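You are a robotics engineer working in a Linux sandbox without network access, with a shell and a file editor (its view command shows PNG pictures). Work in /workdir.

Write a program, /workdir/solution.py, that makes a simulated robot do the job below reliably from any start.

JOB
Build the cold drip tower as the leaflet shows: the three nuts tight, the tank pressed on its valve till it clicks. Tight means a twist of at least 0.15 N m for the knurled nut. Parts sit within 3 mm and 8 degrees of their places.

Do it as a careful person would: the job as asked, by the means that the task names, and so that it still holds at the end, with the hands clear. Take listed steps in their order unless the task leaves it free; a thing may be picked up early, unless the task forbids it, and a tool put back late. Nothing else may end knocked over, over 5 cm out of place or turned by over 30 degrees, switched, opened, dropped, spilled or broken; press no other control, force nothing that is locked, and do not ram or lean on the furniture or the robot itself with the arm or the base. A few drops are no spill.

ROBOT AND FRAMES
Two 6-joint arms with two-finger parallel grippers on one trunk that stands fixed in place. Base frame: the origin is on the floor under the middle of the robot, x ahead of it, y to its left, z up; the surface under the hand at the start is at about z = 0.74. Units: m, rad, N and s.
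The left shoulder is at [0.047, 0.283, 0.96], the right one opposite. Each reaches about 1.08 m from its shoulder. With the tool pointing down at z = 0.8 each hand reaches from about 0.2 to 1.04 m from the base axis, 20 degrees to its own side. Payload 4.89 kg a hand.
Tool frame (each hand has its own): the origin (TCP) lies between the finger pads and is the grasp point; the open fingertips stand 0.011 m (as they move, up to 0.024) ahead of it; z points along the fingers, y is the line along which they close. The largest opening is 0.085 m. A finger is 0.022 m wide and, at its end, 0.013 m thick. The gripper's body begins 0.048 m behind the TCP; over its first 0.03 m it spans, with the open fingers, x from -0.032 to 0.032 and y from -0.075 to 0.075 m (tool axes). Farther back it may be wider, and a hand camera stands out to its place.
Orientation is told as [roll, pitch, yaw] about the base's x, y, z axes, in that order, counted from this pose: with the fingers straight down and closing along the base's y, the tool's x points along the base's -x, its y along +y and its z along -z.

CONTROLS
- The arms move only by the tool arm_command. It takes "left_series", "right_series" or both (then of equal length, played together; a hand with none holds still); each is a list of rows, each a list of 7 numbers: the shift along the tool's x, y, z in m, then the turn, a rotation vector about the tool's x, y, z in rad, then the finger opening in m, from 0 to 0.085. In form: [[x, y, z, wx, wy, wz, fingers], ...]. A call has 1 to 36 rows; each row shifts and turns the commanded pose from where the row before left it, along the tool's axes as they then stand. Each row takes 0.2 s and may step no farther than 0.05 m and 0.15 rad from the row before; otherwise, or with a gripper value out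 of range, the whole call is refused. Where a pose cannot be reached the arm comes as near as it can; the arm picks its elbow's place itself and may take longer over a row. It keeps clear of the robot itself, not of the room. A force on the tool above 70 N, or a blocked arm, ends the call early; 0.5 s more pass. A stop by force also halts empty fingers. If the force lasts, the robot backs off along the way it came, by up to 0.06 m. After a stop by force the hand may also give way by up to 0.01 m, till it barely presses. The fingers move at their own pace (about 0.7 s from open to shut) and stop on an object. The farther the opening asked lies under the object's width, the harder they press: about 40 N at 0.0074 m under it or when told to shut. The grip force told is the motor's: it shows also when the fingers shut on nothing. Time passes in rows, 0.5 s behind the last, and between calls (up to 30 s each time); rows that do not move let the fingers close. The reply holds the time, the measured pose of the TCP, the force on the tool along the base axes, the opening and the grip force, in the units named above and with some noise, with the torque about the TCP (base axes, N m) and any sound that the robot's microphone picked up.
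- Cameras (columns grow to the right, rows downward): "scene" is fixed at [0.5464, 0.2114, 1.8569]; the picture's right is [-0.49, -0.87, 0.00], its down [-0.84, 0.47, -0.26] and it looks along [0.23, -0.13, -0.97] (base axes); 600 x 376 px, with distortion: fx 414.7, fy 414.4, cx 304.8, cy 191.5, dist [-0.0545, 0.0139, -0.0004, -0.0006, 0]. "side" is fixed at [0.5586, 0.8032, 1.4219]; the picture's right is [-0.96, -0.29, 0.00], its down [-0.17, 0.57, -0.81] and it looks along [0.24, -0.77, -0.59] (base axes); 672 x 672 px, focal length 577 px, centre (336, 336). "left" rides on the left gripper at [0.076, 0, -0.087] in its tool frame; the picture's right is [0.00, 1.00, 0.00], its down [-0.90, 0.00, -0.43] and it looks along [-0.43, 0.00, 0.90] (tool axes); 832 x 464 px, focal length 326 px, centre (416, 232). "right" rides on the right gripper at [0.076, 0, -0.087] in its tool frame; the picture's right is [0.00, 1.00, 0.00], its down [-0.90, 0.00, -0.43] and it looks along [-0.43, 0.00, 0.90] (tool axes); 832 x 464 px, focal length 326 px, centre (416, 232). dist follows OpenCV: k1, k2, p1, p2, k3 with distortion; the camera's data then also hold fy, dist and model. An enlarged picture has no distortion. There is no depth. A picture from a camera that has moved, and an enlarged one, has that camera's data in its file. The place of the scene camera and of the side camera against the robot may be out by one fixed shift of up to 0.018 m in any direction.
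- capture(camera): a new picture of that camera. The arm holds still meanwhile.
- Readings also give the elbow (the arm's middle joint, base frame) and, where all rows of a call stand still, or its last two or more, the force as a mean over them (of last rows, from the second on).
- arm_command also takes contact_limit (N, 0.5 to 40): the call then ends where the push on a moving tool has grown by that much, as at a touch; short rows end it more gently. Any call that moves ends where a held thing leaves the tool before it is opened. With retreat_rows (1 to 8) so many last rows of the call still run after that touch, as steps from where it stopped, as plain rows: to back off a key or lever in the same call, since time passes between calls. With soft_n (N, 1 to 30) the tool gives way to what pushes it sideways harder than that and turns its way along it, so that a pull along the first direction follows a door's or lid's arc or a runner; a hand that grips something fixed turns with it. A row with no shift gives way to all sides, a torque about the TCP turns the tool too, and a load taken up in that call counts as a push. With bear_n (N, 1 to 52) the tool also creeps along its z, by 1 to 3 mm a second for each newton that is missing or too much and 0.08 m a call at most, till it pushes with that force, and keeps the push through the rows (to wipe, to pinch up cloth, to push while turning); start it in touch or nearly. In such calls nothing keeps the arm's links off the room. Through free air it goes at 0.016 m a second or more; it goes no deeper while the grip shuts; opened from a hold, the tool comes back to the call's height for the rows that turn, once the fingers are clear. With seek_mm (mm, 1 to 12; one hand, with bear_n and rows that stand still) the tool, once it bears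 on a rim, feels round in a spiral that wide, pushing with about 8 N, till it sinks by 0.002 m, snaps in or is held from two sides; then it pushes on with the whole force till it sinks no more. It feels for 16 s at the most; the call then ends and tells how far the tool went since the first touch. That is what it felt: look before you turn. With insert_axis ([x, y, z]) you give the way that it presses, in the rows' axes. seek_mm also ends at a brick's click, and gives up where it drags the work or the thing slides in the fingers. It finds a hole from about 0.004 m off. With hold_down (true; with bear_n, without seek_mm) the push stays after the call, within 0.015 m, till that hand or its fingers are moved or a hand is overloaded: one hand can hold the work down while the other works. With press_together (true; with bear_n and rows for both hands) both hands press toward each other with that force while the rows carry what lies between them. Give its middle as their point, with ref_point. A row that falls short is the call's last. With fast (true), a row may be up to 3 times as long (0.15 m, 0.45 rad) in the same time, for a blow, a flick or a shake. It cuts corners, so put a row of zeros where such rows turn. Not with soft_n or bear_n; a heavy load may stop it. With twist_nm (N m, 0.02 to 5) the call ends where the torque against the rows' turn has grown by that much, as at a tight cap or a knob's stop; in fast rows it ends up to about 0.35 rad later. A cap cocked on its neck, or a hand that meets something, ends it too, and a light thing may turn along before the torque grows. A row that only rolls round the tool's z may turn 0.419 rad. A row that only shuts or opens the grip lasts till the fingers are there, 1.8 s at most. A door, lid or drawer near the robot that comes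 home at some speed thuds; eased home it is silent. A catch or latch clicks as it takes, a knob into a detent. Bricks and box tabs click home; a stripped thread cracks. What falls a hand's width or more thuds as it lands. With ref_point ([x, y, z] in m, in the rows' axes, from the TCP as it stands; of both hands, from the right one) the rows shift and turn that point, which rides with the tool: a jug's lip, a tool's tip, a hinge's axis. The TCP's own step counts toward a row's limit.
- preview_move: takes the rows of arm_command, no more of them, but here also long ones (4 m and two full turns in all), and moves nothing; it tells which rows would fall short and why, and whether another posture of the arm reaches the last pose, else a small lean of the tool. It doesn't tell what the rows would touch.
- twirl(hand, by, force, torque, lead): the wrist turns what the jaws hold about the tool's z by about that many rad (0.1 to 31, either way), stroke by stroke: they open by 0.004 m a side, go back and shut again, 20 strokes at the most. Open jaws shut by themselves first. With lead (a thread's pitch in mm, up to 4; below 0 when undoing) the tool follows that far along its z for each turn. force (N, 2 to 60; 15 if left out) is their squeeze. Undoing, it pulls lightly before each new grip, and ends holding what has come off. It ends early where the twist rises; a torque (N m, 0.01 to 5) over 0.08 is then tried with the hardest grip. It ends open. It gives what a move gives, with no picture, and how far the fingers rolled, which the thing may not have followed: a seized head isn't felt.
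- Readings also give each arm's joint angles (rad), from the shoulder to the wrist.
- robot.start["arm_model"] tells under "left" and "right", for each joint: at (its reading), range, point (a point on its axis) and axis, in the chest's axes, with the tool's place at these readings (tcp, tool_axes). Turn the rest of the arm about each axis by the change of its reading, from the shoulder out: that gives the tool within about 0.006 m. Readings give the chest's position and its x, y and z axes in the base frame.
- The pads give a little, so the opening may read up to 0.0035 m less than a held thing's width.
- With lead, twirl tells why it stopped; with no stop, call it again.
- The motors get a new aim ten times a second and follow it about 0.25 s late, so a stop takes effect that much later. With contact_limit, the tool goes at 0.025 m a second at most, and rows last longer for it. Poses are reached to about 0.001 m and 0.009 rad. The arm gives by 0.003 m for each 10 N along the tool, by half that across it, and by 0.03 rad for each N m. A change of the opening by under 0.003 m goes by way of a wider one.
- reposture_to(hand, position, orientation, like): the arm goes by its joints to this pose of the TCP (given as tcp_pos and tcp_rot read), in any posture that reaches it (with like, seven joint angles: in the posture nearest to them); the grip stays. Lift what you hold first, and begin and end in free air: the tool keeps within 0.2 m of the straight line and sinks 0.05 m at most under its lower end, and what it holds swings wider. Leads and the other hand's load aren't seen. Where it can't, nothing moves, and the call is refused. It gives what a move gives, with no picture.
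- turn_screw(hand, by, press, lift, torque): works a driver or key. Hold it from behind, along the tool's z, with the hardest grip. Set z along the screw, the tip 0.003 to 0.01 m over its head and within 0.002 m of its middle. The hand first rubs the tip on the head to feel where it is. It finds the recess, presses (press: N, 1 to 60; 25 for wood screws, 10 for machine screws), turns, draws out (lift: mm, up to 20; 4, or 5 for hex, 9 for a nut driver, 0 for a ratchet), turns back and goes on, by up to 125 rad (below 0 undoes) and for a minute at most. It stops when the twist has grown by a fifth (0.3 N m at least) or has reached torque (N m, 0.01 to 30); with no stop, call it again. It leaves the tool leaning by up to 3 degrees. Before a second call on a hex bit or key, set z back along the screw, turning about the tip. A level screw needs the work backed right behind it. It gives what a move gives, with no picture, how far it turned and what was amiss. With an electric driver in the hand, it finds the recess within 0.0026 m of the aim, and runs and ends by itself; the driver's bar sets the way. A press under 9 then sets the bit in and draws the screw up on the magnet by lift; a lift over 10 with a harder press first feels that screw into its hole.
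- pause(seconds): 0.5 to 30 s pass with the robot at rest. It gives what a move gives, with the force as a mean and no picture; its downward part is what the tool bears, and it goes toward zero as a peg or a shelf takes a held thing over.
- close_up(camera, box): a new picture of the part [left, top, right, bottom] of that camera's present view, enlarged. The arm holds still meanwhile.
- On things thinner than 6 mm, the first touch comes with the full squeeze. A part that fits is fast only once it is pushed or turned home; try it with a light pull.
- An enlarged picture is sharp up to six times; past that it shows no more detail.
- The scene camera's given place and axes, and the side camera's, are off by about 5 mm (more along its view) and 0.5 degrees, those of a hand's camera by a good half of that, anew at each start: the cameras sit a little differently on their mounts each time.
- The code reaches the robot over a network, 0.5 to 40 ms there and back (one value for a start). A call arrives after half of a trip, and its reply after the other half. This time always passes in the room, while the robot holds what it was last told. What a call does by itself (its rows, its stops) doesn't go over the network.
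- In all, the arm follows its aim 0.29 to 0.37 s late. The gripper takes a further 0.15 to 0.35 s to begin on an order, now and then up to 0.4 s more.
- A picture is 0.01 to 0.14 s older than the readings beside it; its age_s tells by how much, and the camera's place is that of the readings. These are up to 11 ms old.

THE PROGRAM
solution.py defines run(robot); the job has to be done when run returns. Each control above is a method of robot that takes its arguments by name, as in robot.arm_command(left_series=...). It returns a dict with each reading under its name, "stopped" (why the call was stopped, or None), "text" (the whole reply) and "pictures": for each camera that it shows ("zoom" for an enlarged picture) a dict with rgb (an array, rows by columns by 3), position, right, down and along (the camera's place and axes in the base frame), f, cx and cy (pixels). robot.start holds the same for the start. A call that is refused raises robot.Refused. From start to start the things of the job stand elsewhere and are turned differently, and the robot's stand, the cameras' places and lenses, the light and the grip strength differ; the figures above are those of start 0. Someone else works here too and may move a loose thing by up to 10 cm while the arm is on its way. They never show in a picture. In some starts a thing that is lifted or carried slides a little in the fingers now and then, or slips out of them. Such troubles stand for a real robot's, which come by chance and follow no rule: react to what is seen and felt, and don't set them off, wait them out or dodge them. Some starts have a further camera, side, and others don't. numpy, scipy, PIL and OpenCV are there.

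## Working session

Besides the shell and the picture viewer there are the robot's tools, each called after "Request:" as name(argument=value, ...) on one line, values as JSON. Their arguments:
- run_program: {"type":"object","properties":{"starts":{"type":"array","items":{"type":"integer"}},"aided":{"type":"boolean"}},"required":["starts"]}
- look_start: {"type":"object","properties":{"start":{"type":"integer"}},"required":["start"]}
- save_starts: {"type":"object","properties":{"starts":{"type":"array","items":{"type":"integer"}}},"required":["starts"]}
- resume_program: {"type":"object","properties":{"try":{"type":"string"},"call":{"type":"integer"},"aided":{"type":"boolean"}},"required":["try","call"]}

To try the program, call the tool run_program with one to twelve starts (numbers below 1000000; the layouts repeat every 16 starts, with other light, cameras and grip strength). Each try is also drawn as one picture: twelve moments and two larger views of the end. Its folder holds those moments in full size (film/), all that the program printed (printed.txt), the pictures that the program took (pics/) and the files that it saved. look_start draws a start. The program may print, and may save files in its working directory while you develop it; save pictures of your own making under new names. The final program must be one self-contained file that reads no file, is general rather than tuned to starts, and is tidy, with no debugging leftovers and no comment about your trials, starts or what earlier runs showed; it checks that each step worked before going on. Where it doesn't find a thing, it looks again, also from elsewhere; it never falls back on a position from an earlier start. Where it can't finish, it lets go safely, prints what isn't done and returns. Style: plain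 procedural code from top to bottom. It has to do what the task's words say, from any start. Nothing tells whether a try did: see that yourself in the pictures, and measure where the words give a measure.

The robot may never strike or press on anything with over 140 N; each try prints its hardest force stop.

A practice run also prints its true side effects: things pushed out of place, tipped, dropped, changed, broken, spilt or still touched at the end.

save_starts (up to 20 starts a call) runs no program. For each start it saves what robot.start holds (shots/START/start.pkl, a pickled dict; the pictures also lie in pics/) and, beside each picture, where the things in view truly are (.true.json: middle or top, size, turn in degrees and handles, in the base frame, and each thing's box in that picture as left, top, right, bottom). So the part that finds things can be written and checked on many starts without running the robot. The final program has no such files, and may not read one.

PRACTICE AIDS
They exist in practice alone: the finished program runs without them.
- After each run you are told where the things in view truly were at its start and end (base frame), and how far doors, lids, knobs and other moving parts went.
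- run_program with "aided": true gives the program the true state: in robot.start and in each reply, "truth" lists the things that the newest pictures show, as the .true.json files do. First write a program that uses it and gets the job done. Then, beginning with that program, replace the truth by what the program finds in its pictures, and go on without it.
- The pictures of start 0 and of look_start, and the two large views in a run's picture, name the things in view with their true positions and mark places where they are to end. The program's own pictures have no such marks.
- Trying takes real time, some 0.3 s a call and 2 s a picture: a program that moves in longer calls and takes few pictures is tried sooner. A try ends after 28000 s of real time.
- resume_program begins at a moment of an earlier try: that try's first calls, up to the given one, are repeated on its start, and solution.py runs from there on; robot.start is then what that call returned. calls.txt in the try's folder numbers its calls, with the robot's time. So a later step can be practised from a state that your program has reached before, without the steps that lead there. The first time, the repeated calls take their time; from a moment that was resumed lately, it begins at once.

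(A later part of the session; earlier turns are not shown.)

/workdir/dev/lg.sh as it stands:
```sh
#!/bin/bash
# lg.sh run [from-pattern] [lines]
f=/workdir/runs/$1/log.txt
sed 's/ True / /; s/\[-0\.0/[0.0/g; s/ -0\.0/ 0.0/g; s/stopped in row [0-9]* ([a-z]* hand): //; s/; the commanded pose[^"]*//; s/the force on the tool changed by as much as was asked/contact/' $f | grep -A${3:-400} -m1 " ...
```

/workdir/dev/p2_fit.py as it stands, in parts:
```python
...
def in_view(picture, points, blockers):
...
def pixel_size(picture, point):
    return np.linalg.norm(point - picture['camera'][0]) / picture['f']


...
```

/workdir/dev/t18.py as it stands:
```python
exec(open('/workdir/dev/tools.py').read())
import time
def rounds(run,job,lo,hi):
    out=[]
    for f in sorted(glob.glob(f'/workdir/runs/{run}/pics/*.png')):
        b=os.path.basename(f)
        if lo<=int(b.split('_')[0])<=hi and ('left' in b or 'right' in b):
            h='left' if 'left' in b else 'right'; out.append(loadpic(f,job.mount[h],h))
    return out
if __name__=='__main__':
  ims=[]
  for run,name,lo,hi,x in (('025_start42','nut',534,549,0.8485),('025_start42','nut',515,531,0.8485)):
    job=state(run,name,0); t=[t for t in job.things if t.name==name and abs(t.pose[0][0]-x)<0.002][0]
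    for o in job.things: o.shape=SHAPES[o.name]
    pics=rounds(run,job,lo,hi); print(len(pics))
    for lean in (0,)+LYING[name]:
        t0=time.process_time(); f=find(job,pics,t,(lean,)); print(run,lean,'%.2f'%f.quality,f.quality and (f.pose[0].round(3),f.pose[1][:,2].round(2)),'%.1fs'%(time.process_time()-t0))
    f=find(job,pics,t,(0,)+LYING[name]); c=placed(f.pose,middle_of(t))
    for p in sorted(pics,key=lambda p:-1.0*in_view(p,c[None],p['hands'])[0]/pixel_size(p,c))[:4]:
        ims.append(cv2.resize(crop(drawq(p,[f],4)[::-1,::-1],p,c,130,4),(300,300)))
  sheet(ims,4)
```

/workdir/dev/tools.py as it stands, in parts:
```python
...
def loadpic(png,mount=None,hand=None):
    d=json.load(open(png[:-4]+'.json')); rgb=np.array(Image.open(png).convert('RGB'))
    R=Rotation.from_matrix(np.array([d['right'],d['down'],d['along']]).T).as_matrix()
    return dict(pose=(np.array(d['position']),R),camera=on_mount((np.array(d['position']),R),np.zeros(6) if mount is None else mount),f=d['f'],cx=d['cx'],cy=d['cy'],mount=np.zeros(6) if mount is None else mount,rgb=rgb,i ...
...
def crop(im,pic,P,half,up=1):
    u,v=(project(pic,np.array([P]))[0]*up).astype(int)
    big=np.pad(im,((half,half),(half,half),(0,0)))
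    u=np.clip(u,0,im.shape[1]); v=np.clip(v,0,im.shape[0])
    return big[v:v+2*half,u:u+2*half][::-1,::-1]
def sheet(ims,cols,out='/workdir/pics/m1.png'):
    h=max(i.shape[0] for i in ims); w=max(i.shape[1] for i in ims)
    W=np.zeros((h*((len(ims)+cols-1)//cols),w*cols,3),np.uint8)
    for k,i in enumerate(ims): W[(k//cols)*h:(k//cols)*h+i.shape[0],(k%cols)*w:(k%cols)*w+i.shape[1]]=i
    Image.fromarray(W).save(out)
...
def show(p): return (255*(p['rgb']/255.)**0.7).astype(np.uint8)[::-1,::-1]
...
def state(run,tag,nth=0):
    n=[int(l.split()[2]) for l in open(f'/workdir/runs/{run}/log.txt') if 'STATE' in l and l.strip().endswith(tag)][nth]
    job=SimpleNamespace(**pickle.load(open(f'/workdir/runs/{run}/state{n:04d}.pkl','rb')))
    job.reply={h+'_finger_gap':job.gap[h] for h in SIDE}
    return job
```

Request:
run_program(starts=[163,164,166,167,168,169,170,171,172,173,174,175], aided=true)

```text
start 163: the program ran to its end; ended at 710 s after 383 calls; force stops 0; side effects: none; picture: runs/028_start163/film.png
truly, at the start (base frame, m): tower base middle [0.842, 0.006, 0.757], turned 160.0 degrees; dark leg middle [0.928, -0.185, 0.807], turned -90.0 degrees; pale leg middle [0.866, -0.185, 0.798], turned -90.0 degrees; dark leg middle [0.928, -0.265, 0.807], turned -90.0 degrees; pale leg middle [0.866, -0.265, 0.798], turned -90.0 degrees; dark leg middle [0.928, -0.345, 0.807], turned -90.0 degrees; pale leg middle [0.866, -0.345, 0.798], turned -90.0 degrees; dark deck middle [0.875, 0.33, 0.766], turned -90.0 degrees; pale deck middle [0.725, 0.33, 0.766], turned -90.0 degrees; coffee carafe middle [0.774, -0.285, 0.783], turned 19.0 degrees; filter cup middle [1.032, -0.421, 0.773], turned 152.0 degrees; filter sieve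 middle [0.788, -0.505, 0.767], turned 34.0 degrees; shower plate middle [0.738, 0.207, 0.756], turned 127.0 degrees; drip valve middle [0.682, -0.006, 0.761], turned -151.0 degrees; tank lid middle [0.641, -0.429, 0.751], turned -149.0 degrees; knurled nut middle [0.798, 0.142, 0.748], turned -89.0 degrees
truly, at the end (base frame, m): tower base middle [0.787, 0.068, 0.757], turned -90.0 degrees; dark leg middle [0.828, 0.068, 0.822], turned -90.0 degrees; pale leg middle [0.866, -0.185, 0.798], turned -90.0 degrees; dark leg middle [0.752, 0.12, 0.822], turned -90.0 degrees; pale leg middle [0.866, -0.265, 0.798], turned -90.0 degrees; dark leg middle [0.752, 0.016, 0.822], turned -90.0 degrees; pale leg middle [0.866, -0.345, 0.798], turned -90.0 degrees; dark deck middle [0.789, 0.068, 0.865], turned -90.0 degrees; pale deck middle [0.725, 0.33, 0.766], turned -90.0 degrees; coffee carafe middle [0.771, 0.068, 0.798], turned 49.0 degrees; filter cup middle [0.771, 0.068, 0.878], turned -162.0 degrees; filter sieve middle [0.77, 0.068, 0.876], turned 75.0 degrees; shower plate middle [0.738, 0.207, 0.756], turned 127.0 degrees; drip valve middle [0.682, -0.006, 0.761], turned -151.0 degrees; tank lid middle [0.641, -0.429, 0.751], turned -149.0 degrees; knurled nut middle [0.725, -0.196, 0.753], turned -150.0 degrees
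The base is in place.
The carafe is in place.
The dark leg is in place.
The dark leg is in place.
The dark leg is in place.
The dark deck is in place.
The cup is in place.
Stopped: the sieve does not go into its place. Not in place: pale deck, pale leg, pale leg, pale leg, tank, lid, valve, nut, nut, nut, plate, sieve

start 164: the program ran to its end; ended at 1651 s after 695 calls; force stops 0; side effects: none; picture: runs/028_start164/film.png
truly, at the start (base frame, m): tower base middle [0.791, 0.033, 0.757], turned -102.0 degrees; dark leg middle [0.928, -0.135, 0.807], turned -90.0 degrees; pale leg middle [0.866, -0.135, 0.798], turned -90.0 degrees; dark leg middle [0.928, -0.215, 0.807], turned -90.0 degrees; pale leg middle [0.866, -0.215, 0.798], turned -90.0 degrees; dark leg middle [0.928, -0.295, 0.807], turned -90.0 degrees; pale leg middle [0.866, -0.295, 0.798], turned -90.0 degrees; dark deck middle [0.875, 0.38, 0.766], turned -90.0 degrees; pale deck middle [0.725, 0.38, 0.766], turned -90.0 degrees; coffee carafe middle [0.86, -0.406, 0.778], turned -137.0 degrees; filter cup middle [1.064, -0.23, 0.773], turned 157.0 degrees; filter sieve middle [0.676, -0.302, 0.772], turned -152.0 degrees; shower plate middle [0.929, 0.182, 0.751], turned -67.0 degrees; drip valve middle [0.656, -0.026, 0.761], turned 44.0 degrees; tank lid middle [0.758, -0.434, 0.751], turned 83.0 degrees; knurled nut middle [1.001, 0.019, 0.748], turned -5.0 degrees
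truly, at the end (base frame, m): tower base middle [0.812, 0.128, 0.757], turned -90.0 degrees; dark leg middle [0.852, 0.128, 0.822], turned -93.0 degrees; pale leg middle [0.852, 0.129, 0.924], turned -97.0 degrees; dark leg middle [0.777, 0.18, 0.822], turned -94.0 degrees; pale leg middle [0.777, 0.18, 0.923], turned -98.0 degrees; dark leg middle [0.776, 0.076, 0.822], turned -93.0 degrees; pale leg middle [0.776, 0.076, 0.923], turned -96.0 degrees; dark deck middle [0.813, 0.128, 0.865], turned -90.0 degrees; pale deck middle [0.814, 0.128, 0.96], turned -90.0 degrees; coffee carafe middle [0.796, 0.129, 0.798], turned -91.0 degrees; filter cup middle [0.795, 0.128, 0.878], turned -173.0 degrees; filter sieve middle [0.796, 0.13, 0.876], turned -121.0 degrees; shower plate middle [0.795, 0.129, 0.916], turned 8.0 degrees; drip valve middle [0.797, 0.127, 0.966], turned 60.0 degrees; tank lid middle [0.796, 0.126, 1.061], turned 129.0 degrees; knurled nut middle [0.852, 0.129, 0.973], turned -45.0 degrees
The base is in place.
The carafe is in place.
The dark leg is in place.
The dark leg is in place.
The dark leg is in place.
The dark deck is in place.
The cup is in place.
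The sieve is in place.
The plate is in place.
The pale leg is in place.
The pale leg is in place.
The pale leg is in place.
The pale deck is in place.
The nut is in place.
The nut is in place.
The nut is in place.
The valve is in place.
The tank is in place.
The lid is in place.

start 166: the program ran to its end; ended at 292 s after 111 calls; force stops 0; side effects: none; picture: runs/028_start166/film.png
truly, at the start (base frame, m): tower base middle [0.822, -0.028, 0.757], turned -78.0 degrees; dark leg middle [0.928, -0.185, 0.807], turned -90.0 degrees; pale leg middle [0.866, -0.185, 0.798], turned -90.0 degrees; dark leg middle [0.928, -0.265, 0.807], turned -90.0 degrees; pale leg middle [0.866, -0.265, 0.798], turned -90.0 degrees; dark leg middle [0.928, -0.345, 0.807], turned -90.0 degrees; pale leg middle [0.866, -0.345, 0.798], turned -90.0 degrees; dark deck middle [0.861, 0.341, 0.766], turned -90.0 degrees; pale deck middle [0.711, 0.342, 0.766], turned -90.0 degrees; coffee carafe middle [0.761, -0.3, 0.783], turned -64.0 degrees; filter cup middle [0.683, -0.078, 0.773], turned 162.0 degrees; filter sieve middle [0.815, -0.175, 0.772], turned -22.0 degrees; shower plate middle [0.662, 0.12, 0.751], turned 179.0 degrees; drip valve middle [0.734, -0.218, 0.766], turned -66.0 degrees; tank lid middle [0.718, -0.446, 0.751], turned 4.0 degrees; knurled nut middle [0.985, 0.362, 0.748], turned -12.0 degrees
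truly, at the end (base frame, m): tower base middle [0.8, 0.092, 0.757], turned -90.0 degrees; dark leg middle [0.928, -0.185, 0.807], turned -90.0 degrees; pale leg middle [0.866, -0.185, 0.798], turned -90.0 degrees; dark leg middle [0.928, -0.265, 0.807], turned -90.0 degrees; pale leg middle [0.866, -0.265, 0.798], turned -90.0 degrees; dark leg middle [0.928, -0.345, 0.807], turned -90.0 degrees; pale leg middle [0.866, -0.345, 0.798], turned -90.0 degrees; dark deck middle [0.861, 0.341, 0.766], turned -90.0 degrees; pale deck middle [0.711, 0.342, 0.766], turned -90.0 degrees; coffee carafe middle [0.816, -0.22, 0.773], turned -131.0 degrees; filter cup middle [0.683, -0.078, 0.773], turned 162.0 degrees; filter sieve middle [0.815, -0.175, 0.772], turned -22.0 degrees; shower plate middle [0.662, 0.12, 0.751], turned 179.0 degrees; drip valve middle [0.725, -0.169, 0.764], turned 144.0 degrees; tank lid middle [0.718, -0.446, 0.751], turned 4.0 degrees; knurled nut middle [0.985, 0.362, 0.748], turned -12.0 degrees
The base is in place.
Stopped: the carafe is nowhere to be seen. Not in place: dark deck, pale deck, dark leg, dark leg, dark leg, pale leg, pale leg, pale leg, cup, carafe, tank, lid, valve, nut, nut, nut, plate, sieve

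start 167: the program ran to its end; ended at 1584 s after 640 calls; force stops 0; side effects: none; picture: runs/028_start167/film.png
truly, at the start (base frame, m): tower base middle [0.79, 0.099, 0.757], turned -110.0 degrees; dark leg middle [0.928, -0.085, 0.807], turned -90.0 degrees; pale leg middle [0.866, -0.085, 0.798], turned -90.0 degrees; dark leg middle [0.928, -0.165, 0.807], turned -90.0 degrees; pale leg middle [0.866, -0.165, 0.798], turned -90.0 degrees; dark leg middle [0.928, -0.245, 0.807], turned -90.0 degrees; pale leg middle [0.866, -0.245, 0.798], turned -90.0 degrees; dark deck middle [0.88, 0.437, 0.766], turned -88.0 degrees; pale deck middle [0.731, 0.433, 0.766], turned -88.0 degrees; coffee carafe middle [0.69, -0.155, 0.783], turned -69.0 degrees; filter cup middle [0.964, 0.026, 0.773], turned -50.0 degrees; filter sieve middle [0.792, -0.188, 0.772], turned 3.0 degrees; shower plate middle [0.786, 0.245, 0.751], turned 161.0 degrees; drip valve middle [0.672, -0.266, 0.766], turned -5.0 degrees; tank lid middle [0.892, -0.394, 0.751], turned -111.0 degrees; knurled nut middle [0.966, 0.239, 0.748], turned 171.0 degrees
truly, at the end (base frame, m): tower base middle [0.752, 0.056, 0.757], turned -90.0 degrees; dark leg middle [0.792, 0.057, 0.822], turned -93.0 degrees; pale leg middle [0.792, 0.057, 0.924], turned -97.0 degrees; dark leg middle [0.716, 0.108, 0.822], turned -93.0 degrees; pale leg middle [0.716, 0.108, 0.924], turned -98.0 degrees; dark leg middle [0.716, 0.005, 0.822], turned -94.0 degrees; pale leg middle [0.716, 0.004, 0.924], turned -98.0 degrees; dark deck middle [0.753, 0.057, 0.865], turned -90.0 degrees; pale deck middle [0.753, 0.057, 0.96], turned -89.0 degrees; coffee carafe middle [0.737,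 0.056, 0.798], turned -55.0 degrees; filter cup middle [0.737, 0.056, 0.878], turned -20.0 degrees; filter sieve middle [0.737, 0.056, 0.876], turned 39.0 degrees; shower plate middle [0.737, 0.057, 0.917], turned 147.0 degrees; drip valve middle [0.672, -0.266, 0.766], turned -5.0 degrees; tank lid middle [0.892, -0.394, 0.751], turned -111.0 degrees; knurled nut middle [0.792, 0.057, 0.973], turned -162.0 degrees
The base is in place.
The carafe is in place.
The dark leg is in place.
The dark leg is in place.
The dark leg is in place.
The dark deck is in place.
The cup is in place.
The sieve is in place.
The plate is in place.
The pale leg is in place.
The pale leg is in place.
The pale leg is in place.
The pale deck is in place.
The nut is in place.
The nut is in place.
Stopped: the nut is out of reach. Not in place: tank, lid, valve, nut

start 168: the program ran to its end; ended at 1603 s after 670 calls; force stops 0; side effects: none; picture: runs/028_start168/film.png
truly, at the start (base frame, m): tower base middle [0.811, 0.115, 0.757], turned -90.0 degrees; dark leg middle [0.928, -0.085, 0.807], turned -90.0 degrees; pale leg middle [0.866, -0.085, 0.798], turned -90.0 degrees; dark leg middle [0.928, -0.165, 0.807], turned -90.0 degrees; pale leg middle [0.866, -0.165, 0.798], turned -90.0 degrees; dark leg middle [0.928, -0.245, 0.807], turned -90.0 degrees; pale leg middle [0.866, -0.245, 0.798], turned -90.0 degrees; dark deck middle [0.875, 0.43, 0.766], turned -90.0 degrees; pale deck middle [0.725, 0.43, 0.766], turned -90.0 degrees; coffee carafe middle [0.953, -0.363, 0.778], turned -92.0 degrees; filter cup middle [0.752, -0.068, 0.778], turned 1.0 degrees; filter sieve middle [0.737, 0.002, 0.767], turned 152.0 degrees; shower plate middle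 [0.676, 0.207, 0.751], turned 60.0 degrees; drip valve middle [0.799, -0.002, 0.761], turned -147.0 degrees; tank lid middle [0.813, -0.331, 0.751], turned -79.0 degrees; knurled nut middle [0.928, 0.203, 0.748], turned 20.0 degrees
truly, at the end (base frame, m): tower base middle [0.752, 0.177, 0.757], turned -90.0 degrees; dark leg middle [0.792, 0.177, 0.822], turned -94.0 degrees; pale leg middle [0.792, 0.177, 0.923], turned -98.0 degrees; dark leg middle [0.717, 0.229, 0.822], turned -94.0 degrees; pale leg middle [0.717, 0.229, 0.923], turned -98.0 degrees; dark leg middle [0.717, 0.125, 0.822], turned 176.0 degrees; pale leg middle [0.717, 0.125, 0.923], turned -99.0 degrees; dark deck middle [0.754, 0.177, 0.865], turned -90.0 degrees; pale deck middle [0.753, 0.176, 0.96], turned -90.0 degrees; coffee carafe middle [0.737, 0.177, 0.798], turned -68.0 degrees; filter cup middle [0.737, 0.177, 0.878], turned 16.0 degrees; filter sieve middle [0.736, 0.177, 0.876], turned 156.0 degrees; shower plate middle [0.737, 0.176, 0.916], turned 61.0 degrees; drip valve middle [0.736, 0.176, 0.966], turned -135.0 degrees; tank lid middle [0.735, 0.176, 1.061], turned -45.0 degrees; knurled nut middle [0.717, 0.229, 0.973], turned 76.0 degrees
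The base is in place.
The carafe is in place.
The dark leg is in place.
The dark leg is in place.
The dark leg is in place.
The dark deck is in place.
The cup is in place.
The sieve is in place.
The plate is in place.
The pale leg is in place.
The pale leg is in place.
The pale leg is in place.
The pale deck is in place.
The nut is in place.
The nut is in place.
The nut is in place.
The valve is in place.
The tank is in place.
The lid is in place.

start 169: the program ran to its end; ended at 1690 s after 763 calls; force stops 0; side effects: none; picture: runs/028_start169/film.png
truly, at the start (base frame, m): tower base middle [0.811, 0.015, 0.757], turned -90.0 degrees; dark leg middle [0.928, -0.185, 0.807], turned -90.0 degrees; pale leg middle [0.866, -0.185, 0.798], turned -90.0 degrees; dark leg middle [0.928, -0.265, 0.807], turned -90.0 degrees; pale leg middle [0.866, -0.265, 0.798], turned -90.0 degrees; dark leg middle [0.928, -0.345, 0.807], turned -90.0 degrees; pale leg middle [0.866, -0.345, 0.798], turned -90.0 degrees; dark deck middle [0.859, 0.343, 0.766], turned -90.0 degrees; pale deck middle [0.709, 0.343, 0.766], turned -90.0 degrees; coffee carafe middle [1.071, -0.241, 0.778], turned 30.0 degrees; filter cup middle [0.959, 0.001, 0.773], turned -106.0 degrees; filter sieve middle [0.862, -0.108, 0.767], turned 126.0 degrees; shower plate middle [0.823, 0.134, 0.751], turned -96.0 degrees; drip valve middle [1.001, -0.441, 0.761], turned -141.0 degrees; tank lid middle [0.674, -0.041, 0.751], turned -129.0 degrees; knurled nut middle [0.723, 0.139, 0.748], turned -15.0 degrees
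truly, at the end (base frame, m): tower base middle [0.753, -0.016, 0.757], turned -90.0 degrees; dark leg middle [0.793, -0.016, 0.822], turned -94.0 degrees; pale leg middle [0.793, -0.016, 0.924], turned -98.0 degrees; dark leg middle [0.717, 0.036, 0.822], turned -94.0 degrees; pale leg middle [0.717, 0.036, 0.924], turned -99.0 degrees; dark leg middle [0.717, -0.068, 0.822], turned -94.0 degrees; pale leg middle [0.717, -0.068, 0.923], turned -98.0 degrees; dark deck middle [0.754, -0.016, 0.865], turned -90.0 degrees; pale deck middle [0.755, -0.017, 0.96], turned -90.0 degrees; coffee carafe middle [0.737, -0.016, 0.798], turned 15.0 degrees; filter cup middle [0.737, -0.016, 0.878], turned -91.0 degrees; filter sieve middle [0.737, -0.018, 0.876], turned 41.0 degrees; shower plate middle [0.737, -0.017, 0.917], turned -140.0 degrees; drip valve middle [0.738, -0.016, 0.966], turned -109.0 degrees; tank lid middle [0.737, -0.017, 1.061], turned -124.0 degrees; knurled nut middle [0.717, 0.036, 0.973], turned -22.0 degrees
The base is in place.
The carafe is in place.
The dark leg is in place.
The dark leg is in place.
The dark leg is in place.
The dark deck is in place.
The cup is in place.
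The sieve is in place.
The plate is in place.
The pale leg is in place.
The pale leg is in place.
The pale leg is in place.
The pale deck is in place.
The nut is in place.
The nut is in place.
The nut is in place.
The valve is in place.
The tank is in place.
The lid is in place.

start 170: the program ran to its end; ended at 1679 s after 718 calls; force stops 0; side effects: none; picture: runs/028_start170/film.png
truly, at the start (base frame, m): tower base middle [0.975, -0.002, 0.757], turned 13.0 degrees; dark leg middle [0.907, -0.178, 0.807], turned -90.0 degrees; pale leg middle [0.845, -0.177, 0.798], turned -90.0 degrees; dark leg middle [0.907, -0.258, 0.807], turned -90.0 degrees; pale leg middle [0.845, -0.257, 0.798], turned -90.0 degrees; dark leg middle [0.906, -0.338, 0.807], turned -90.0 degrees; pale leg middle [0.844, -0.337, 0.798], turned -90.0 degrees; dark deck middle [0.875, 0.33, 0.766], turned -90.0 degrees; pale deck middle [0.688, 0.108, 0.751], turned -92.0 degrees; coffee carafe middle [0.771, -0.49, 0.778], turned -16.0 degrees; filter cup middle [1.04, -0.3, 0.773], turned 50.0 degrees; filter sieve middle [0.752, -0.196, 0.772], turned 64.0 degrees; shower plate middle [0.661, -0.019, 0.751], turned -39.0 degrees; drip valve middle [0.892, -0.443, 0.761], turned -104.0 degrees; tank lid middle [0.668, -0.341, 0.756], turned -90.0 degrees; knurled nut middle [0.942, 0.13, 0.748], turned 133.0 degrees
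truly, at the end (base frame, m): tower base middle [0.692, -0.028, 0.757], turned -90.0 degrees; dark leg middle [0.733, -0.028, 0.822], turned -94.0 degrees; pale leg middle [0.733, -0.028, 0.924], turned -97.0 degrees; dark leg middle [0.657, 0.023, 0.822], turned -94.0 degrees; pale leg middle [0.657, 0.023, 0.924], turned -98.0 degrees; dark leg middle [0.657, -0.08, 0.822], turned -94.0 degrees; pale leg middle [0.657, -0.08, 0.923], turned -98.0 degrees; dark deck middle [0.694, -0.028, 0.865], turned -90.0 degrees; pale deck middle [0.694, -0.029, 0.96], turned -89.0 degrees; coffee carafe middle [0.676, -0.028, 0.798], turned 14.0 degrees; filter cup middle [0.676, -0.028, 0.878], turned 81.0 degrees; filter sieve middle [0.677, -0.027, 0.876], turned 61.0 degrees; shower plate middle [0.677, -0.028, 0.916], turned -39.0 degrees; drip valve middle [0.676, -0.029, 0.966], turned -76.0 degrees; tank lid middle [0.676, -0.029, 1.061], turned -75.0 degrees; knurled nut middle [0.732, -0.028, 0.973], turned 95.0 degrees
The base is in place.
The carafe is in place.
The dark leg is in place.
The dark leg is in place.
The dark leg is in place.
The dark deck is in place.
The cup is in place.
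The sieve is in place.
The plate is in place.
The pale leg is in place.
The pale leg is in place.
The pale leg is in place.
The pale deck is in place.
The nut is in place.
The nut is in place.
The nut is in place.
The valve is in place.
The tank is in place.
The lid is in place.

start 171: the program ran to its end; ended at 1655 s after 737 calls; force stops 0; side effects: none; picture: runs/028_start171/film.png
truly, at the start (base frame, m): tower base middle [0.768, 0.075, 0.757], turned 6.0 degrees; dark leg middle [0.928, -0.085, 0.807], turned -90.0 degrees; pale leg middle [0.866, -0.085, 0.798], turned -90.0 degrees; dark leg middle [0.928, -0.165, 0.807], turned -90.0 degrees; pale leg middle [0.866, -0.165, 0.798], turned -90.0 degrees; dark leg middle [0.928, -0.245, 0.807], turned -90.0 degrees; pale leg middle [0.866, -0.245, 0.798], turned -90.0 degrees; dark deck middle [0.875, 0.43, 0.766], turned -90.0 degrees; pale deck middle [0.725, 0.43, 0.766], turned -90.0 degrees; coffee carafe middle [0.785, -0.253, 0.783], turned -90.0 degrees; filter cup middle [0.695, -0.246, 0.778], turned -171.0 degrees; filter sieve middle [0.797, -0.09, 0.772], turned 26.0 degrees; shower plate middle [0.757, 0.236, 0.751], turned 178.0 degrees; drip valve middle [0.904, -0.304, 0.761], turned -50.0 degrees; tank lid middle [0.707, -0.351, 0.751], turned -23.0 degrees; knurled nut middle [0.728, 0.308, 0.753], turned 47.0 degrees
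truly, at the end (base frame, m): tower base middle [0.752, 0.056, 0.757], turned -90.0 degrees; dark leg middle [0.792, 0.056, 0.822], turned -94.0 degrees; pale leg middle [0.792, 0.057, 0.924], turned 172.0 degrees; dark leg middle [0.716, 0.108, 0.822], turned -94.0 degrees; pale leg middle [0.716, 0.108, 0.923], turned -98.0 degrees; dark leg middle [0.716, 0.004, 0.822], turned -94.0 degrees; pale leg middle [0.716, 0.005, 0.923], turned -98.0 degrees; dark deck middle [0.753, 0.056, 0.865], turned -90.0 degrees; pale deck middle [0.754, 0.056, 0.96], turned -89.0 degrees; coffee carafe middle [0.736, 0.056, 0.798], turned -61.0 degrees; filter cup middle [0.735, 0.056, 0.878], turned -136.0 degrees; filter sieve middle [0.735, 0.057, 0.876], turned -2.0 degrees; shower plate middle [0.735, 0.057, 0.916], turned 163.0 degrees; drip valve middle [0.736, 0.057, 0.966], turned -18.0 degrees; tank lid middle [0.737, 0.056, 1.061], turned 6.0 degrees; knurled nut middle [0.716, 0.005, 0.973], turned -11.0 degrees
The base is in place.
The carafe is in place.
The dark leg is in place.
The dark leg is in place.
The dark leg is in place.
The dark deck is in place.
The cup is in place.
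The sieve is in place.
The plate is in place.
The pale leg is in place.
The pale leg is in place.
The pale leg is in place.
The pale deck is in place.
The nut is in place.
The nut is in place.
The nut is in place.
The valve is in place.
The tank is in place.
The lid is in place.

start 172: the program ran to its end; ended at 1366 s after 666 calls; force stops 0; side effects: none; picture: runs/028_start172/film.png
truly, at the start (base frame, m): tower base middle [0.811, 0.015, 0.757], turned -90.0 degrees; dark leg middle [0.928, -0.185, 0.807], turned -90.0 degrees; pale leg middle [0.866, -0.185, 0.798], turned -90.0 degrees; dark leg middle [0.928, -0.265, 0.807], turned -90.0 degrees; pale leg middle [0.866, -0.265, 0.798], turned -90.0 degrees; dark leg middle [0.928, -0.345, 0.807], turned -90.0 degrees; pale leg middle [0.866, -0.345, 0.798], turned -90.0 degrees; dark deck middle [0.866, 0.333, 0.766], turned -92.0 degrees; pale deck middle [0.716, 0.338, 0.766], turned -92.0 degrees; coffee carafe middle [1.115, -0.379, 0.778], turned -117.0 degrees; filter cup middle [0.682, -0.061, 0.773], turned -37.0 degrees; filter sieve middle [0.897, -0.516, 0.767], turned -74.0 degrees; shower plate middle [0.68, 0.201, 0.756], turned -61.0 degrees; drip valve middle [0.962, 0.047, 0.761], turned -73.0 degrees; tank lid middle [0.772, -0.268, 0.756], turned -160.0 degrees; knurled nut middle [1.027, 0.065, 0.748], turned 31.0 degrees
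truly, at the end (base frame, m): tower base middle [0.764, -0.052, 0.757], turned -90.0 degrees; dark leg middle [0.805, -0.052, 0.822], turned -94.0 degrees; pale leg middle [0.805, -0.052, 0.923], turned -8.0 degrees; dark leg middle [0.728, 0.0, 0.822], turned -91.0 degrees; pale leg middle [0.728, -0.001, 0.924], turned -91.0 degrees; dark leg middle [0.729, -0.104, 0.822], turned -91.0 degrees; pale leg middle [0.729, -0.104, 0.923], turned -91.0 degrees; dark deck middle [0.766, -0.052, 0.865], turned -90.0 degrees; pale deck middle [0.766, -0.052, 0.96], turned -89.0 degrees; coffee carafe middle [0.748, -0.052, 0.798], turned -120.0 degrees; filter cup middle [0.748, -0.052, 0.878], turned -7.0 degrees; filter sieve middle [0.748, -0.052, 0.876], turned -47.0 degrees; shower plate middle [0.749, -0.052, 0.916], turned -92.0 degrees; drip valve middle [0.962, 0.047, 0.761], turned -73.0 degrees; tank lid middle [0.772, -0.268, 0.756], turned -160.0 degrees; knurled nut middle [1.027, 0.065, 0.748], turned 31.0 degrees
The base is in place.
The carafe is in place.
The dark leg is in place.
The dark leg is in place.
The dark leg is in place.
The dark deck is in place.
The cup is in place.
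The sieve is in place.
The plate is in place.
The pale leg is in place.
The pale leg is in place.
The pale leg is in place.
The pale deck is in place.
Stopped: a nut does not come tight. Not in place: tank, lid, valve, nut, nut, nut

start 173: the program ran to its end; ended at 1604 s after 674 calls; force stops 0; side effects: none; picture: runs/028_start173/film.png
truly, at the start (base frame, m): tower base middle [0.679, 0.014, 0.757], turned 95.0 degrees; dark leg middle [0.928, -0.185, 0.807], turned -90.0 degrees; pale leg middle [0.866, -0.185, 0.798], turned -90.0 degrees; dark leg middle [0.928, -0.265, 0.807], turned -90.0 degrees; pale leg middle [0.866, -0.265, 0.798], turned -90.0 degrees; dark leg middle [0.928, -0.345, 0.807], turned -90.0 degrees; pale leg middle [0.866, -0.345, 0.798], turned -90.0 degrees; dark deck middle [0.875, 0.33, 0.766], turned -90.0 degrees; pale deck middle [0.725, 0.33, 0.766], turned -90.0 degrees; coffee carafe middle [0.929, -0.502, 0.778], turned 19.0 degrees; filter cup middle [0.819, 0.012, 0.773], turned 162.0 degrees; filter sieve middle [0.661, -0.449, 0.767], turned -167.0 degrees; shower plate middle [0.863, 0.095, 0.751], turned -89.0 degrees; drip valve middle [0.77, -0.458, 0.761], turned 161.0 degrees; tank lid middle [1.115, -0.306, 0.751], turned -101.0 degrees; knurled nut middle [0.845, -0.066, 0.748], turned 113.0 degrees
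truly, at the end (base frame, m): tower base middle [0.703, -0.017, 0.757], turned -90.0 degrees; dark leg middle [0.743, -0.017, 0.822], turned -93.0 degrees; pale leg middle [0.743, -0.017, 0.923], turned -97.0 degrees; dark leg middle [0.667, 0.035, 0.822], turned -93.0 degrees; pale leg middle [0.667, 0.035, 0.923], turned -97.0 degrees; dark leg middle [0.668, -0.069, 0.822], turned -93.0 degrees; pale leg middle [0.668, -0.068, 0.924], turned -98.0 degrees; dark deck middle [0.704, -0.017, 0.865], turned -90.0 degrees; pale deck middle [0.705, -0.017, 0.96], turned -90.0 degrees; coffee carafe middle [0.688, -0.017, 0.798], turned 49.0 degrees; filter cup middle [0.687, -0.017, 0.878], turned 148.0 degrees; filter sieve middle [0.687, -0.018, 0.876], turned -137.0 degrees; shower plate middle [0.688, -0.017, 0.917], turned -104.0 degrees; drip valve middle [0.687, -0.017, 0.966], turned -154.0 degrees; tank lid middle [0.688, -0.017, 1.061], turned -88.0 degrees; knurled nut middle [0.743, -0.017, 0.973], turned -26.0 degrees
The base is in place.
The carafe is in place.
The dark leg is in place.
The dark leg is in place.
The dark leg is in place.
The dark deck is in place.
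The cup is in place.
The sieve is in place.
The plate is in place.
The pale leg is in place.
The pale leg is in place.
The pale leg is in place.
The pale deck is in place.
The nut is in place.
The nut is in place.
The nut is in place.
The valve is in place.
The tank is in place.
The lid is in place.

start 174: the program ran to its end; ended at 1609 s after 701 calls; force stops 0; side effects: none; picture: runs/028_start174/film.png
truly, at the start (base frame, m): tower base middle [0.815, 0.025, 0.757], turned -99.0 degrees; dark leg middle [0.928, -0.185, 0.807], turned -90.0 degrees; pale leg middle [0.866, -0.185, 0.798], turned -90.0 degrees; dark leg middle [0.928, -0.265, 0.807], turned -90.0 degrees; pale leg middle [0.866, -0.265, 0.798], turned -90.0 degrees; dark leg middle [0.928, -0.345, 0.807], turned -90.0 degrees; pale leg middle [0.866, -0.345, 0.798], turned -90.0 degrees; dark deck middle [0.875, 0.33, 0.766], turned -90.0 degrees; pale deck middle [0.725, 0.33, 0.766], turned -90.0 degrees; coffee carafe middle [0.673, -0.063, 0.778], turned -114.0 degrees; filter cup middle [0.977, -0.039, 0.773], turned -173.0 degrees; filter sieve middle [0.62, -0.338, 0.767], turned 172.0 degrees; shower plate middle [0.672, 0.106, 0.751], turned -6.0 degrees; drip valve middle [0.79, -0.449, 0.761], turned -57.0 degrees; tank lid middle [0.744, -0.259, 0.756], turned -87.0 degrees; knurled nut middle [0.634, 0.037, 0.748], turned -97.0 degrees
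truly, at the end (base frame, m): tower base middle [0.775, 0.045, 0.757], turned -90.0 degrees; dark leg middle [0.816, 0.045, 0.822], turned -93.0 degrees; pale leg middle [0.816, 0.045, 0.924], turned -96.0 degrees; dark leg middle [0.74, 0.097, 0.822], turned -93.0 degrees; pale leg middle [0.74, 0.097, 0.923], turned -97.0 degrees; dark leg middle [0.74, -0.007, 0.822], turned -93.0 degrees; pale leg middle [0.739, -0.007, 0.923], turned -97.0 degrees; dark deck middle [0.777, 0.045, 0.865], turned -90.0 degrees; pale deck middle [0.776, 0.046, 0.96], turned -89.0 degrees; coffee carafe middle [0.76, 0.044, 0.798], turned -100.0 degrees; filter cup middle [0.759, 0.045, 0.878], turned -158.0 degrees; filter sieve middle [0.759, 0.045, 0.876], turned -158.0 degrees; shower plate middle [0.759, 0.045, 0.916], turned 39.0 degrees; drip valve middle [0.76, 0.046, 0.966], turned -13.0 degrees; tank lid middle [0.76, 0.045, 1.061], turned -69.0 degrees; knurled nut middle [0.74, 0.097, 0.973], turned -115.0 degrees
The base is in place.
The carafe is in place.
The dark leg is in place.
The dark leg is in place.
The dark leg is in place.
The dark deck is in place.
The cup is in place.
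The sieve is in place.
The plate is in place.
The pale leg is in place.
The pale leg is in place.
The pale leg is in place.
The pale deck is in place.
The nut is in place.
The nut is in place.
The nut is in place.
The valve is in place.
The tank is in place.
The lid is in place.

start 175: the program ran to its end; ended at 285 s after 104 calls; force stops 0; side effects: none; picture: runs/028_start175/film.png
truly, at the start (base frame, m): tower base middle [0.842, 0.02, 0.757], turned -89.0 degrees; dark leg middle [0.928, -0.185, 0.807], turned -90.0 degrees; pale leg middle [0.866, -0.185, 0.798], turned -90.0 degrees; dark leg middle [0.928, -0.265, 0.807], turned -90.0 degrees; pale leg middle [0.866, -0.265, 0.798], turned -90.0 degrees; dark leg middle [0.928, -0.345, 0.807], turned -90.0 degrees; pale leg middle [0.866, -0.345, 0.798], turned -90.0 degrees; dark deck middle [0.864, 0.34, 0.766], turned -88.0 degrees; pale deck middle [0.714, 0.333, 0.766], turned -88.0 degrees; coffee carafe middle [1.0, -0.505, 0.778], turned -98.0 degrees; filter cup middle [0.681, -0.311, 0.778], turned -138.0 degrees; filter sieve middle [0.706, -0.451, 0.767], turned 97.0 degrees; shower plate middle [0.652, -0.011, 0.751], turned -68.0 degrees; drip valve middle [0.681, -0.08, 0.761], turned 33.0 degrees; tank lid middle [0.867, -0.472, 0.751], turned -20.0 degrees; knurled nut middle [0.72, 0.022, 0.748], turned -92.0 degrees
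truly, at the end (base frame, m): tower base middle [0.842, 0.02, 0.757], turned -89.0 degrees; dark leg middle [0.928, -0.185, 0.807], turned -90.0 degrees; pale leg middle [0.866, -0.185, 0.798], turned -90.0 degrees; dark leg middle [0.928, -0.265, 0.807], turned -90.0 degrees; pale leg middle [0.866, -0.265, 0.798], turned -90.0 degrees; dark leg middle [0.928, -0.345, 0.807], turned -90.0 degrees; pale leg middle [0.866, -0.345, 0.798], turned -90.0 degrees; dark deck middle [0.864, 0.34, 0.766], turned -88.0 degrees; pale deck middle [0.714, 0.333, 0.766], turned -88.0 degrees; coffee carafe middle [1.0, -0.505, 0.778], turned -98.0 degrees; filter cup middle [0.681, -0.311, 0.778], turned -138.0 degrees; filter sieve middle [0.706, -0.451, 0.767], turned 97.0 degrees; shower plate middle [0.652, -0.011, 0.751], turned -68.0 degrees; drip valve middle [0.681, -0.08, 0.761], turned 33.0 degrees; tank lid middle [0.867, -0.472, 0.751], turned -20.0 degrees; knurled nut middle [0.721, -0.053, 0.751], turned -105.0 degrees
Stopped: the nut is nowhere to be seen. Not in place: base, dark deck, pale deck, dark leg, dark leg, dark leg, pale leg, pale leg, pale leg, cup, carafe, tank, lid, valve, nut, nut, nut, plate, sieve
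```

```bash
cd /workdir; dev/lg.sh 028_start163 "MOVE sieve" 45 170; echo -----166; dev/lg.sh 028_start166 "MOVE carafe" 30 170; echo ----175;  dev/lg.sh 028_start175 "SURVEY" 30 170
```

```text
 442 == MOVE sieve [788.4 -504.3 741.1] y0.0 l0.8 to [771.6 68.4 848.7] y46.0 l0.0
 449   hover s88 s89 d [-1.4 0.7 0.0] l0.3 TRUE[1.0 -1.4 -1.1] y34 l0
 460   pick False right tilt 15 w12  gap 0.0302 0.1
 645   look_again sieve s1 s3 s67 s32 s59 s40 s62 s35 s68 s35 s94 s78 [737.3 -505.0 740.4] y-0.0 l0.7
 645   hover False  d [-49.7 -1.4 -0.7] l0.7 TRUE[-0.3 -1.0 -0.4] y33 l0
 654   hover s89 s90 d [-0.6 0.0 0.0] l0.4 TRUE[0.3 -1.0 -0.4] y33 l0
 666   pick right tilt 15 w12  gap 0.0113 35.1
 677   meas23 H88 d73 c85 moved [0.6 -0.3 0.6] seat moved [0.3 0.4 -0.2] off [-1.4 -0.9 74.9] y0.0 l0.4 TRUE[-0.5 0.2 -0.5] y79 l0
 683   meas24 H89 d74 c88 moved [-0.1 0.0 -0.1] seat moved [0.0 -0.1 0.0] off [-0.4 -0.2 64.1] y0.0 l0.1 TRUE[-0.5 -0.4 -0.7] y79 l0
 698   lower [0.7 -0.8 23.9] from [-0.4 -0.1 63.5] F [0.4, -0.4, -0.5] free
 701   meas25 s82 d65 c88 moved [-2.5 -1.0 -0.1] seat moved [0.3 0.1 -0.2] off [-2.8 -1.1 0.1] y0.0 l1.2 TRUE[0.7 0.4 0.5] y75 l0
 701   => False sieve [769.3 67.6 848.5] y45.7 l1.2 seat [-2.8 -1.1 0.1]
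 710 END cpu 147
-----166
  85 == MOVE carafe [761.2 -300.3 745.5] y-0.1 l0.9 to [784.0 92.0 760.2] y-90.3 l0.0
  91   hover c80 c79 d [-1.4 0.1 0.0] l0.2 TRUE[1.2 0.3 -0.5] y-64 l0
 101   pick right tilt 15 w58  gap 0.0578 41.8
 104     ! right ['the held thing left the tool
 104     ! travel failed right [782.1 91.0 849.5] the held thing left the tool
 292 END cpu 124
----175
  26 SURVEY b93 d94 p96 d94 d93 d92 p97 p94 p96 c85 c84 t93 l99 v89 n88 n85 n86 p95 s95 cpu 28 [4.4 2.2 -1.9 -3.3 -1.2 -0.4] [0.0 0.1 0.0 0.4 -0.2 -3.4]
  26 SITE [772.0 80.0 740.0] y-90.0 l0.0 ['nut'] cpu 45
  26   STATE 17 nut
  26 == MOVE nut [719.7 22.8 739.0] y-0.1 l1.9 to [724.0 -196.0 745.0] y-0.1 l0.0
  59   hover n88 n83 d [-0.3 -1.3 0.0] l0.1 TRUE[0.6 0.5 1.0] y-92 l0
  68   pick right tilt 0 w24  gap 0.022 17.6
  72     ! right ['the held thing left the tool
  72     ! travel failed right [724.1 -195.9 785.8] the held thing left the tool
 284 END cpu 121
```

```bash
cd /workdir && tail -22 runs/028_start167/log.txt | cut -c1-200; echo ---172; dev/lg.sh 028_start172 "MOVE nut" 1 100;  dev/lg.sh 028_start172 "TIGHTEN" 50 190
```

```text
1340   meas47 True H79 p95 p94 moved [-0.3 0.2 1.3] seat moved [-1.1 2.5 -0.1] off [0.4 -2.4 21.1] y0.0 l0.7 
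1346   meas48 True H79 p78 p94 moved [-0.1 0.5 0.1] seat moved [0.1 0.2 0.1] off [-0.1 0.2 6.6] y0.0 l0.2 
1354   lower [-0.6 0.2 -1.3] from [-0.1 0.2 7.4] F [0.7, 0.3, 1.5] stop
1358   meas49 True n75 p87 p100 moved [-0.4 0.2 -1.3] seat moved [-0.2 0.0 0.7] off [-0.2 0.2 -1.9] y0.0 l0.4 
1358   => True nut [716.0 4.5 970.7] y45.0 l0.4 seat [-0.2 0.2 -1.9]
1358 == TIGHTEN variant 1 leg y [4] dl56:-93 pl56:-98 dl108:-94 pl108:-98 dl5:-92 pl4:-91 pd56:-89 kn56:-162
1437     TW l [716.6 5.1 997.0] F [0.5, 0.1, 0.1] T [-0.01, 0.0, -0.01] gap 0.0358 0.0 ['fingers rolled: 18.5', 'strokes: 7']
1437    twirl 0.04 dl56:-94 pl57:-98 dl108:-94 pl108:-98 dl5:-94 pl5:-98 pd57:-89 kn57:-162
1505     TW l [716.9 3.8 995.0] F [0.5, 0.1, 0.1] T [0.0, -0.03, 0.01] gap 0.0358 0.0 ['fingers rolled: 15.708', 'strokes: 6']
1505    twirl 0.04 dl56:-94 pl56:-98 dl108:-94 pl108:-98 dl5:-94 pl5:-98 pd56:-89 kn56:-162
1542     TW l [717.0 4.0 994.5] F [-0.1, -0.5, -0.5] T [-0.01, 0.03, 0.01] gap 0.0358 0.2 ['fingers rolled: 3.159', 'strokes: 4', 'stopped: the twist at the wrist rose to the torque asked for']
1542    twirl 0.04 dl56:-94 pl57:-98 dl108:-94 pl108:-98 dl5:-94 pl4:-98 pd57:-89 kn57:-162
1543     grip l [717.0 4.0 994.5] F [0.8, -0.4, -0.6] T [0.03, -0.04, 0.04] gap 0.0239 26.5 []
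1547     rolled 11.2 l [717.0 3.9 994.6] F [0.7, 0.2, 0.7] T [-0.01, 0.02, -0.05] gap 0.0239 26.6 []
1547     dl56:-94 pl57:-97 dl108:-94 pl108:-98 dl4:-94 pl4:-98 pd56:-89 kn57:-162
1556     rolled -39.5 l [716.6 3.4 989.8] F [-0.2, 0.5, 14.1] T [-0.03, 0.0, 0.06] gap 0.022 22.4 []
1556     dl56:-94 pl56:-98 dl108:-94 pl108:-98 dl4:-94 pl4:-98 pd56:-90 kn56:-163
1558    open dl56:-94 pl56:-98 dl108:-94 pl108:-98 dl5:-94 pl4:-98 pd56:-90 kn56:-163
1571     TW l [716.9 3.1 990.2] F [0.5, -0.8, -0.1] T [-0.02, -0.03, 0.0] gap 0.0346 0.0 ['fingers rolled: 0.14', 'strokes: 2', 'stopped: the twist at the wrist rose to the torque asked for']
1571    twirl 0.2 dl57:-93 pl57:-97 dl108:-93 pl108:-98 dl5:-94 pl4:-98 pd57:-89 kn57:-162
1577   meas50 True n70 p77 p100 moved [0.7 -2.3 0.0] seat moved [0.5 0.0 -1.2] off [0.0 -2.2 -4.5] y0.0 l2.3 
1584 END cpu 124
---172
 189 == MOVE nut [855.1 -99.6 738.6] y-0.2 l4.4 to [700.0 -340.0 745.0] y-0.2 l0.0
 196   hover n81 n85 d [-0.1 -0.3 0.0] l0.1 
1039 == TIGHTEN variant 1 leg y [-52] dl-52:-90 pl-52:1 dl0:-90 pl0:-90 dl-104:-90 pl-104:-90 pd-52:-90 kn65:31
1119     TW r [805.1 -51.7 998.0] F [-0.3, -0.1, 0.3] T [0.01, 0.01, 0.0] gap 0.0363 0.0 ['fingers rolled: 18.326', 'strokes: 7']
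1119    twirl 0.04 dl-52:-94 pl-52:-7 dl0:-90 pl0:-90 dl-104:-90 pl-104:-90 pd-52:-89 kn65:31
1185     TW r [804.4 -50.7 996.7] F [-0.1, 0.6, 0.0] T [0.02, 0.03, 0.04] gap 0.0342 0.1 ['fingers rolled: 15.708', 'strokes: 6']
1185    twirl 0.04 dl-52:-94 pl-52:-7 dl0:-90 pl0:-90 dl-104:-90 pl-104:-90 pd-52:-89 kn65:31
1221     TW r [804.0 -51.6 996.7] F [-0.5, 0.7, 0.7] T [0.03, 0.0, 0.01] gap 0.0342 0.0 ['fingers rolled: 3.56', 'strokes: 4', 'stopped: the twist at the wrist rose to the torque asked for']
1221    twirl 0.04 dl-52:-94 pl-52:-7 dl0:-90 pl0:-90 dl-104:-90 pl-104:-89 pd-52:-89 kn65:31
1223     grip r [804.0 -51.6 996.8] F [0.0, 0.6, 1.3] T [0.01, 0.01, 0.05] gap 0.0222 23.2 []
1224     ! right ['the torque grew by the amount asked
1224     rolled 3.0 r [804.0 -51.4 997.0] F [0.8, 0.5, 0.3] T [0.01, 0.06, 0.0] gap 0.0222 23.1 ['the torque grew by the amount asked
1224     dl-52:-93 pl-51:-3 dl0:-90 pl-4:-89 dl-104:-89 pl-107:-89 pd-55:-84 kn65:31
1230     ! right ['the torque grew by the amount asked
1230     rolled -21.9 r [804.3 -51.8 994.6] F [0.6, 0.5, 0.4] T [0.01, -0.1, 0.07] gap 0.0222 23.3 ['the torque grew by the amount asked
1230     dl-52:-94 pl-52:-10 dl1:-90 pl3:-93 dl-103:-91 pl-102:-93 pd-51:-92 kn65:31
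1232    open dl-52:-93 pl-52:-7 dl0:-90 pl0:-90 dl-104:-90 pl-104:-90 pd-52:-88 kn65:31
1244     TW r [804.6 -52.3 995.0] F [-0.3, 0.8, -0.2] T [0.01, 0.01, 0.0] gap 0.035 0.1 ['fingers rolled: 0.209', 'strokes: 2', 'stopped: the twist at the wrist rose to the torque asked for'
1244    twirl 0.2 dl-52:-93 pl-52:-7 dl0:-90 pl0:-90 dl-104:-90 pl-105:-90 pd-52:-88 kn65:31
1253   meas47 n89 p71 p80 moved [0.1 1.1 -0.6] seat moved [-1.0 0.5 -0.2] off [-0.1 0.4 3.2] y0.0 l1.0 
1279     TW r [803.8 -52.0 994.6] F [0.3, -0.8, 0.0] T [0.02, 0.01, 0.01] gap 0.0344 0.0 ['fingers rolled: 0.017', 'strokes: 2', 'stopped: the twist at the wrist rose to the torque asked for
1279    twirl 0.04 dl-52:-94 pl-52:-8 dl0:-91 pl-1:-91 dl-104:-90 pl-104:-90 pd-52:-89 kn65:31
1280     grip r [803.8 -52.0 994.6] F [0.3, -0.1, -0.4] T [0.02, 0.01, 0.02] gap 0.022 23.1 []
1282     ! right ['the torque grew by the amount asked
1282     rolled 0.9 r [803.4 -51.9 994.7] F [0.5, 0.4, 0.6] T [0.02, 0.09, 0.02] gap 0.022 22.7 ['the torque grew by the amount asked
1282     dl-52:-93 pl-52:-7 dl0:-90 pl-1:-90 dl-104:-90 pl-105:-90 pd-53:-88 kn65:31
1285     ! right ['the torque grew by the amount asked
1285     rolled -5.8 r [804.3 -52.0 993.9] F [-0.4, -0.2, 0.8] T [0.0, 0.05, 0.04] gap 0.0222 23.3 ['the torque grew by the amount asked
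1285     dl-52:-94 pl-52:-10 dl1:-90 pl3:-93 dl-103:-91 pl-102:-92 pd-50:-92 kn65:31
1286    open dl-52:-93 pl-52:-7 dl0:-90 pl0:-91 dl-104:-90 pl-104:-91 pd-52:-89 kn65:31
1300     TW r [804.1 -52.7 994.5] F [0.0, -0.5, -0.5] T [0.01, 0.0, 0.0] gap 0.0343 0.1 ['fingers rolled: 0.087', 'strokes: 2', 'stopped: the twist at the wrist rose to the torque asked for'
1300    twirl 0.2 dl-52:-94 pl-52:-7 dl0:-91 pl-1:-91 dl-104:-91 pl-105:-90 pd-52:-89 kn65:31
1307   meas48 n80 p63 p100 moved [-0.3 0.2 -0.5] seat moved [0.3 -0.8 -0.2] off [-0.6 1.5 3.4] y0.0 l1.2 
1333     TW r [803.9 -51.9 994.8] F [-0.3, -0.4, 0.0] T [0.0, 0.01, 0.02] gap 0.0343 0.0 ['fingers rolled: 0.0', 'strokes: 2', 'stopped: the twist at the wrist rose to the torque asked for']
1333    twirl 0.04 dl-52:-94 pl-52:-8 dl0:-91 pl-1:-91 dl-104:-91 pl-104:-91 pd-52:-89 kn65:31
1334     grip r [803.9 -51.9 994.9] F [-0.9, 0.2, 0.6] T [0.0, 0.0, 0.0] gap 0.0223 23.3 []
1335     ! right ['the torque grew by the amount asked
1335     rolled 1.3 r [803.3 -51.7 995.0] F [0.1, 0.0, 0.0] T [0.03, 0.0, 0.01] gap 0.0223 22.9 ['the torque grew by the amount asked
1335     dl-52:-93 pl-52:-7 dl0:-91 pl-1:-91 dl-104:-91 pl-105:-91 pd-53:-88 kn65:31
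1337     ! right ['the torque grew by the amount asked
1337     rolled -3.2 r [803.9 -51.6 994.4] F [0.4, -0.4, 1.0] T [0.0, 0.04, 0.04] gap 0.0223 23.1 ['the torque grew by the amount asked
1337     dl-52:-94 pl-52:-9 dl0:-91 pl1:-92 dl-104:-91 pl-103:-93 pd-51:-91 kn65:31
1339    open dl-52:-94 pl-52:-8 dl0:-91 pl0:-91 dl-104:-91 pl-104:-92 pd-52:-89 kn65:31
1351     TW r [803.9 -51.8 994.6] F [0.3, -0.3, -1.4] T [0.02, 0.01, 0.02] gap 0.0345 0.2 ['fingers rolled: 0.087', 'strokes: 2', 'stopped: the twist at the wrist rose to the torque asked fo
1351    twirl 0.2 dl-52:-94 pl-52:-8 dl0:-91 pl-1:-91 dl-104:-91 pl-104:-91 pd-52:-89 kn65:31
1359   meas49 n79 p64 p100 moved [0.1 -0.6 0.2] seat moved [0.0 -0.9 -0.4] off [-0.5 1.8 3.6] y0.0 l1.1 
1366 END cpu 144
```

```bash
cd /workdir && ls runs/028_start166/pics | grep png | tr '\n' ' ' | cut -c200-; echo; ls runs/028_start175/pics | grep png | tr '\n' ' ' | cut -c200-; cat > dev/t23.py <<'EOF'
exec(open('/workdir/dev/t18.py').read().split("if __name__")[0])
ims=[]
for run,name,c in (('028_start166','carafe',[0.816,-0.22,0.773]),('028_start175','nut',[0.721,-0.053,0.751])):
    job=state(run,name,0); c=np.array(c)
    fs=sorted(int(os.path.basename(f)[:3]) for f in glob.glob(f'/workdir/runs/{run}/pics/*_left.png')+glob.glob(f'/workdir/runs/{run}/pics/*_right.png'))
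    fs=[n for n in fs if n>25][:8]; pics=rounds(run,job,fs[0],fs[-1]); print(fs)
    for p in sorted(pics,key=lambda p:-1.0*in_view(p,c[None],p['hands'])[0]/pixel_size(p,c))[:4]:
        ims.append(cv2.resize(crop(cv2.resize(show(p)[::-1,::-1].copy(),None,fx=2,fy=2),p,c,200 if name=='carafe' else 100,2),(300,300)))
    zs=sorted(glob.glob(f'/workdir/runs/{run}/pics/*_zoom.png')); zs=[z for z in zs if int(os.path.basename(z)[:3])>fs[-1]]
    ims+=[cv2.resize(show(loadpic(z)),(300,168)) for z in zs[:4]]+[np.zeros((9,9,3),np.uint8)]*(4-len(zs[:4]))
sheet(ims,4)
EOF
python3 dev/t23.py
```

```text
g 050_zoom.png 063_left.png 065_left.png 068_left.png 070_left.png 074_right.png 076_right.png 078_right.png 081_right.png 084_zoom.png 086_zoom.png 089_zoom.png 093_zoom.png 097_left.png 099_left.png 101_left.png 103_left.png 107_right.png 109_right.png 111_right.png 114_right.png 118_left.png 120_left.png 122_left.png 124_left.png 128_right.png 130_right.png 132_right.png 134_right.png 

g 041_left.png 044_left.png 048_right.png 050_right.png 053_right.png 055_right.png 058_zoom.png 061_zoom.png 065_zoom.png 068_zoom.png 070_left.png 073_left.png 075_left.png 077_left.png 081_right.png 083_right.png 086_right.png 088_right.png 092_zoom.png 094_zoom.png 098_zoom.png 101_zoom.png 105_left.png 107_left.png 109_left.png 111_left.png 115_right.png 117_right.png 119_right.png 121_right.png 125_zoom.png 127_zoom.png 
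[63, 65, 68, 70, 74, 76, 78, 81]
[36, 39, 41, 44, 48, 50, 53, 55]
```

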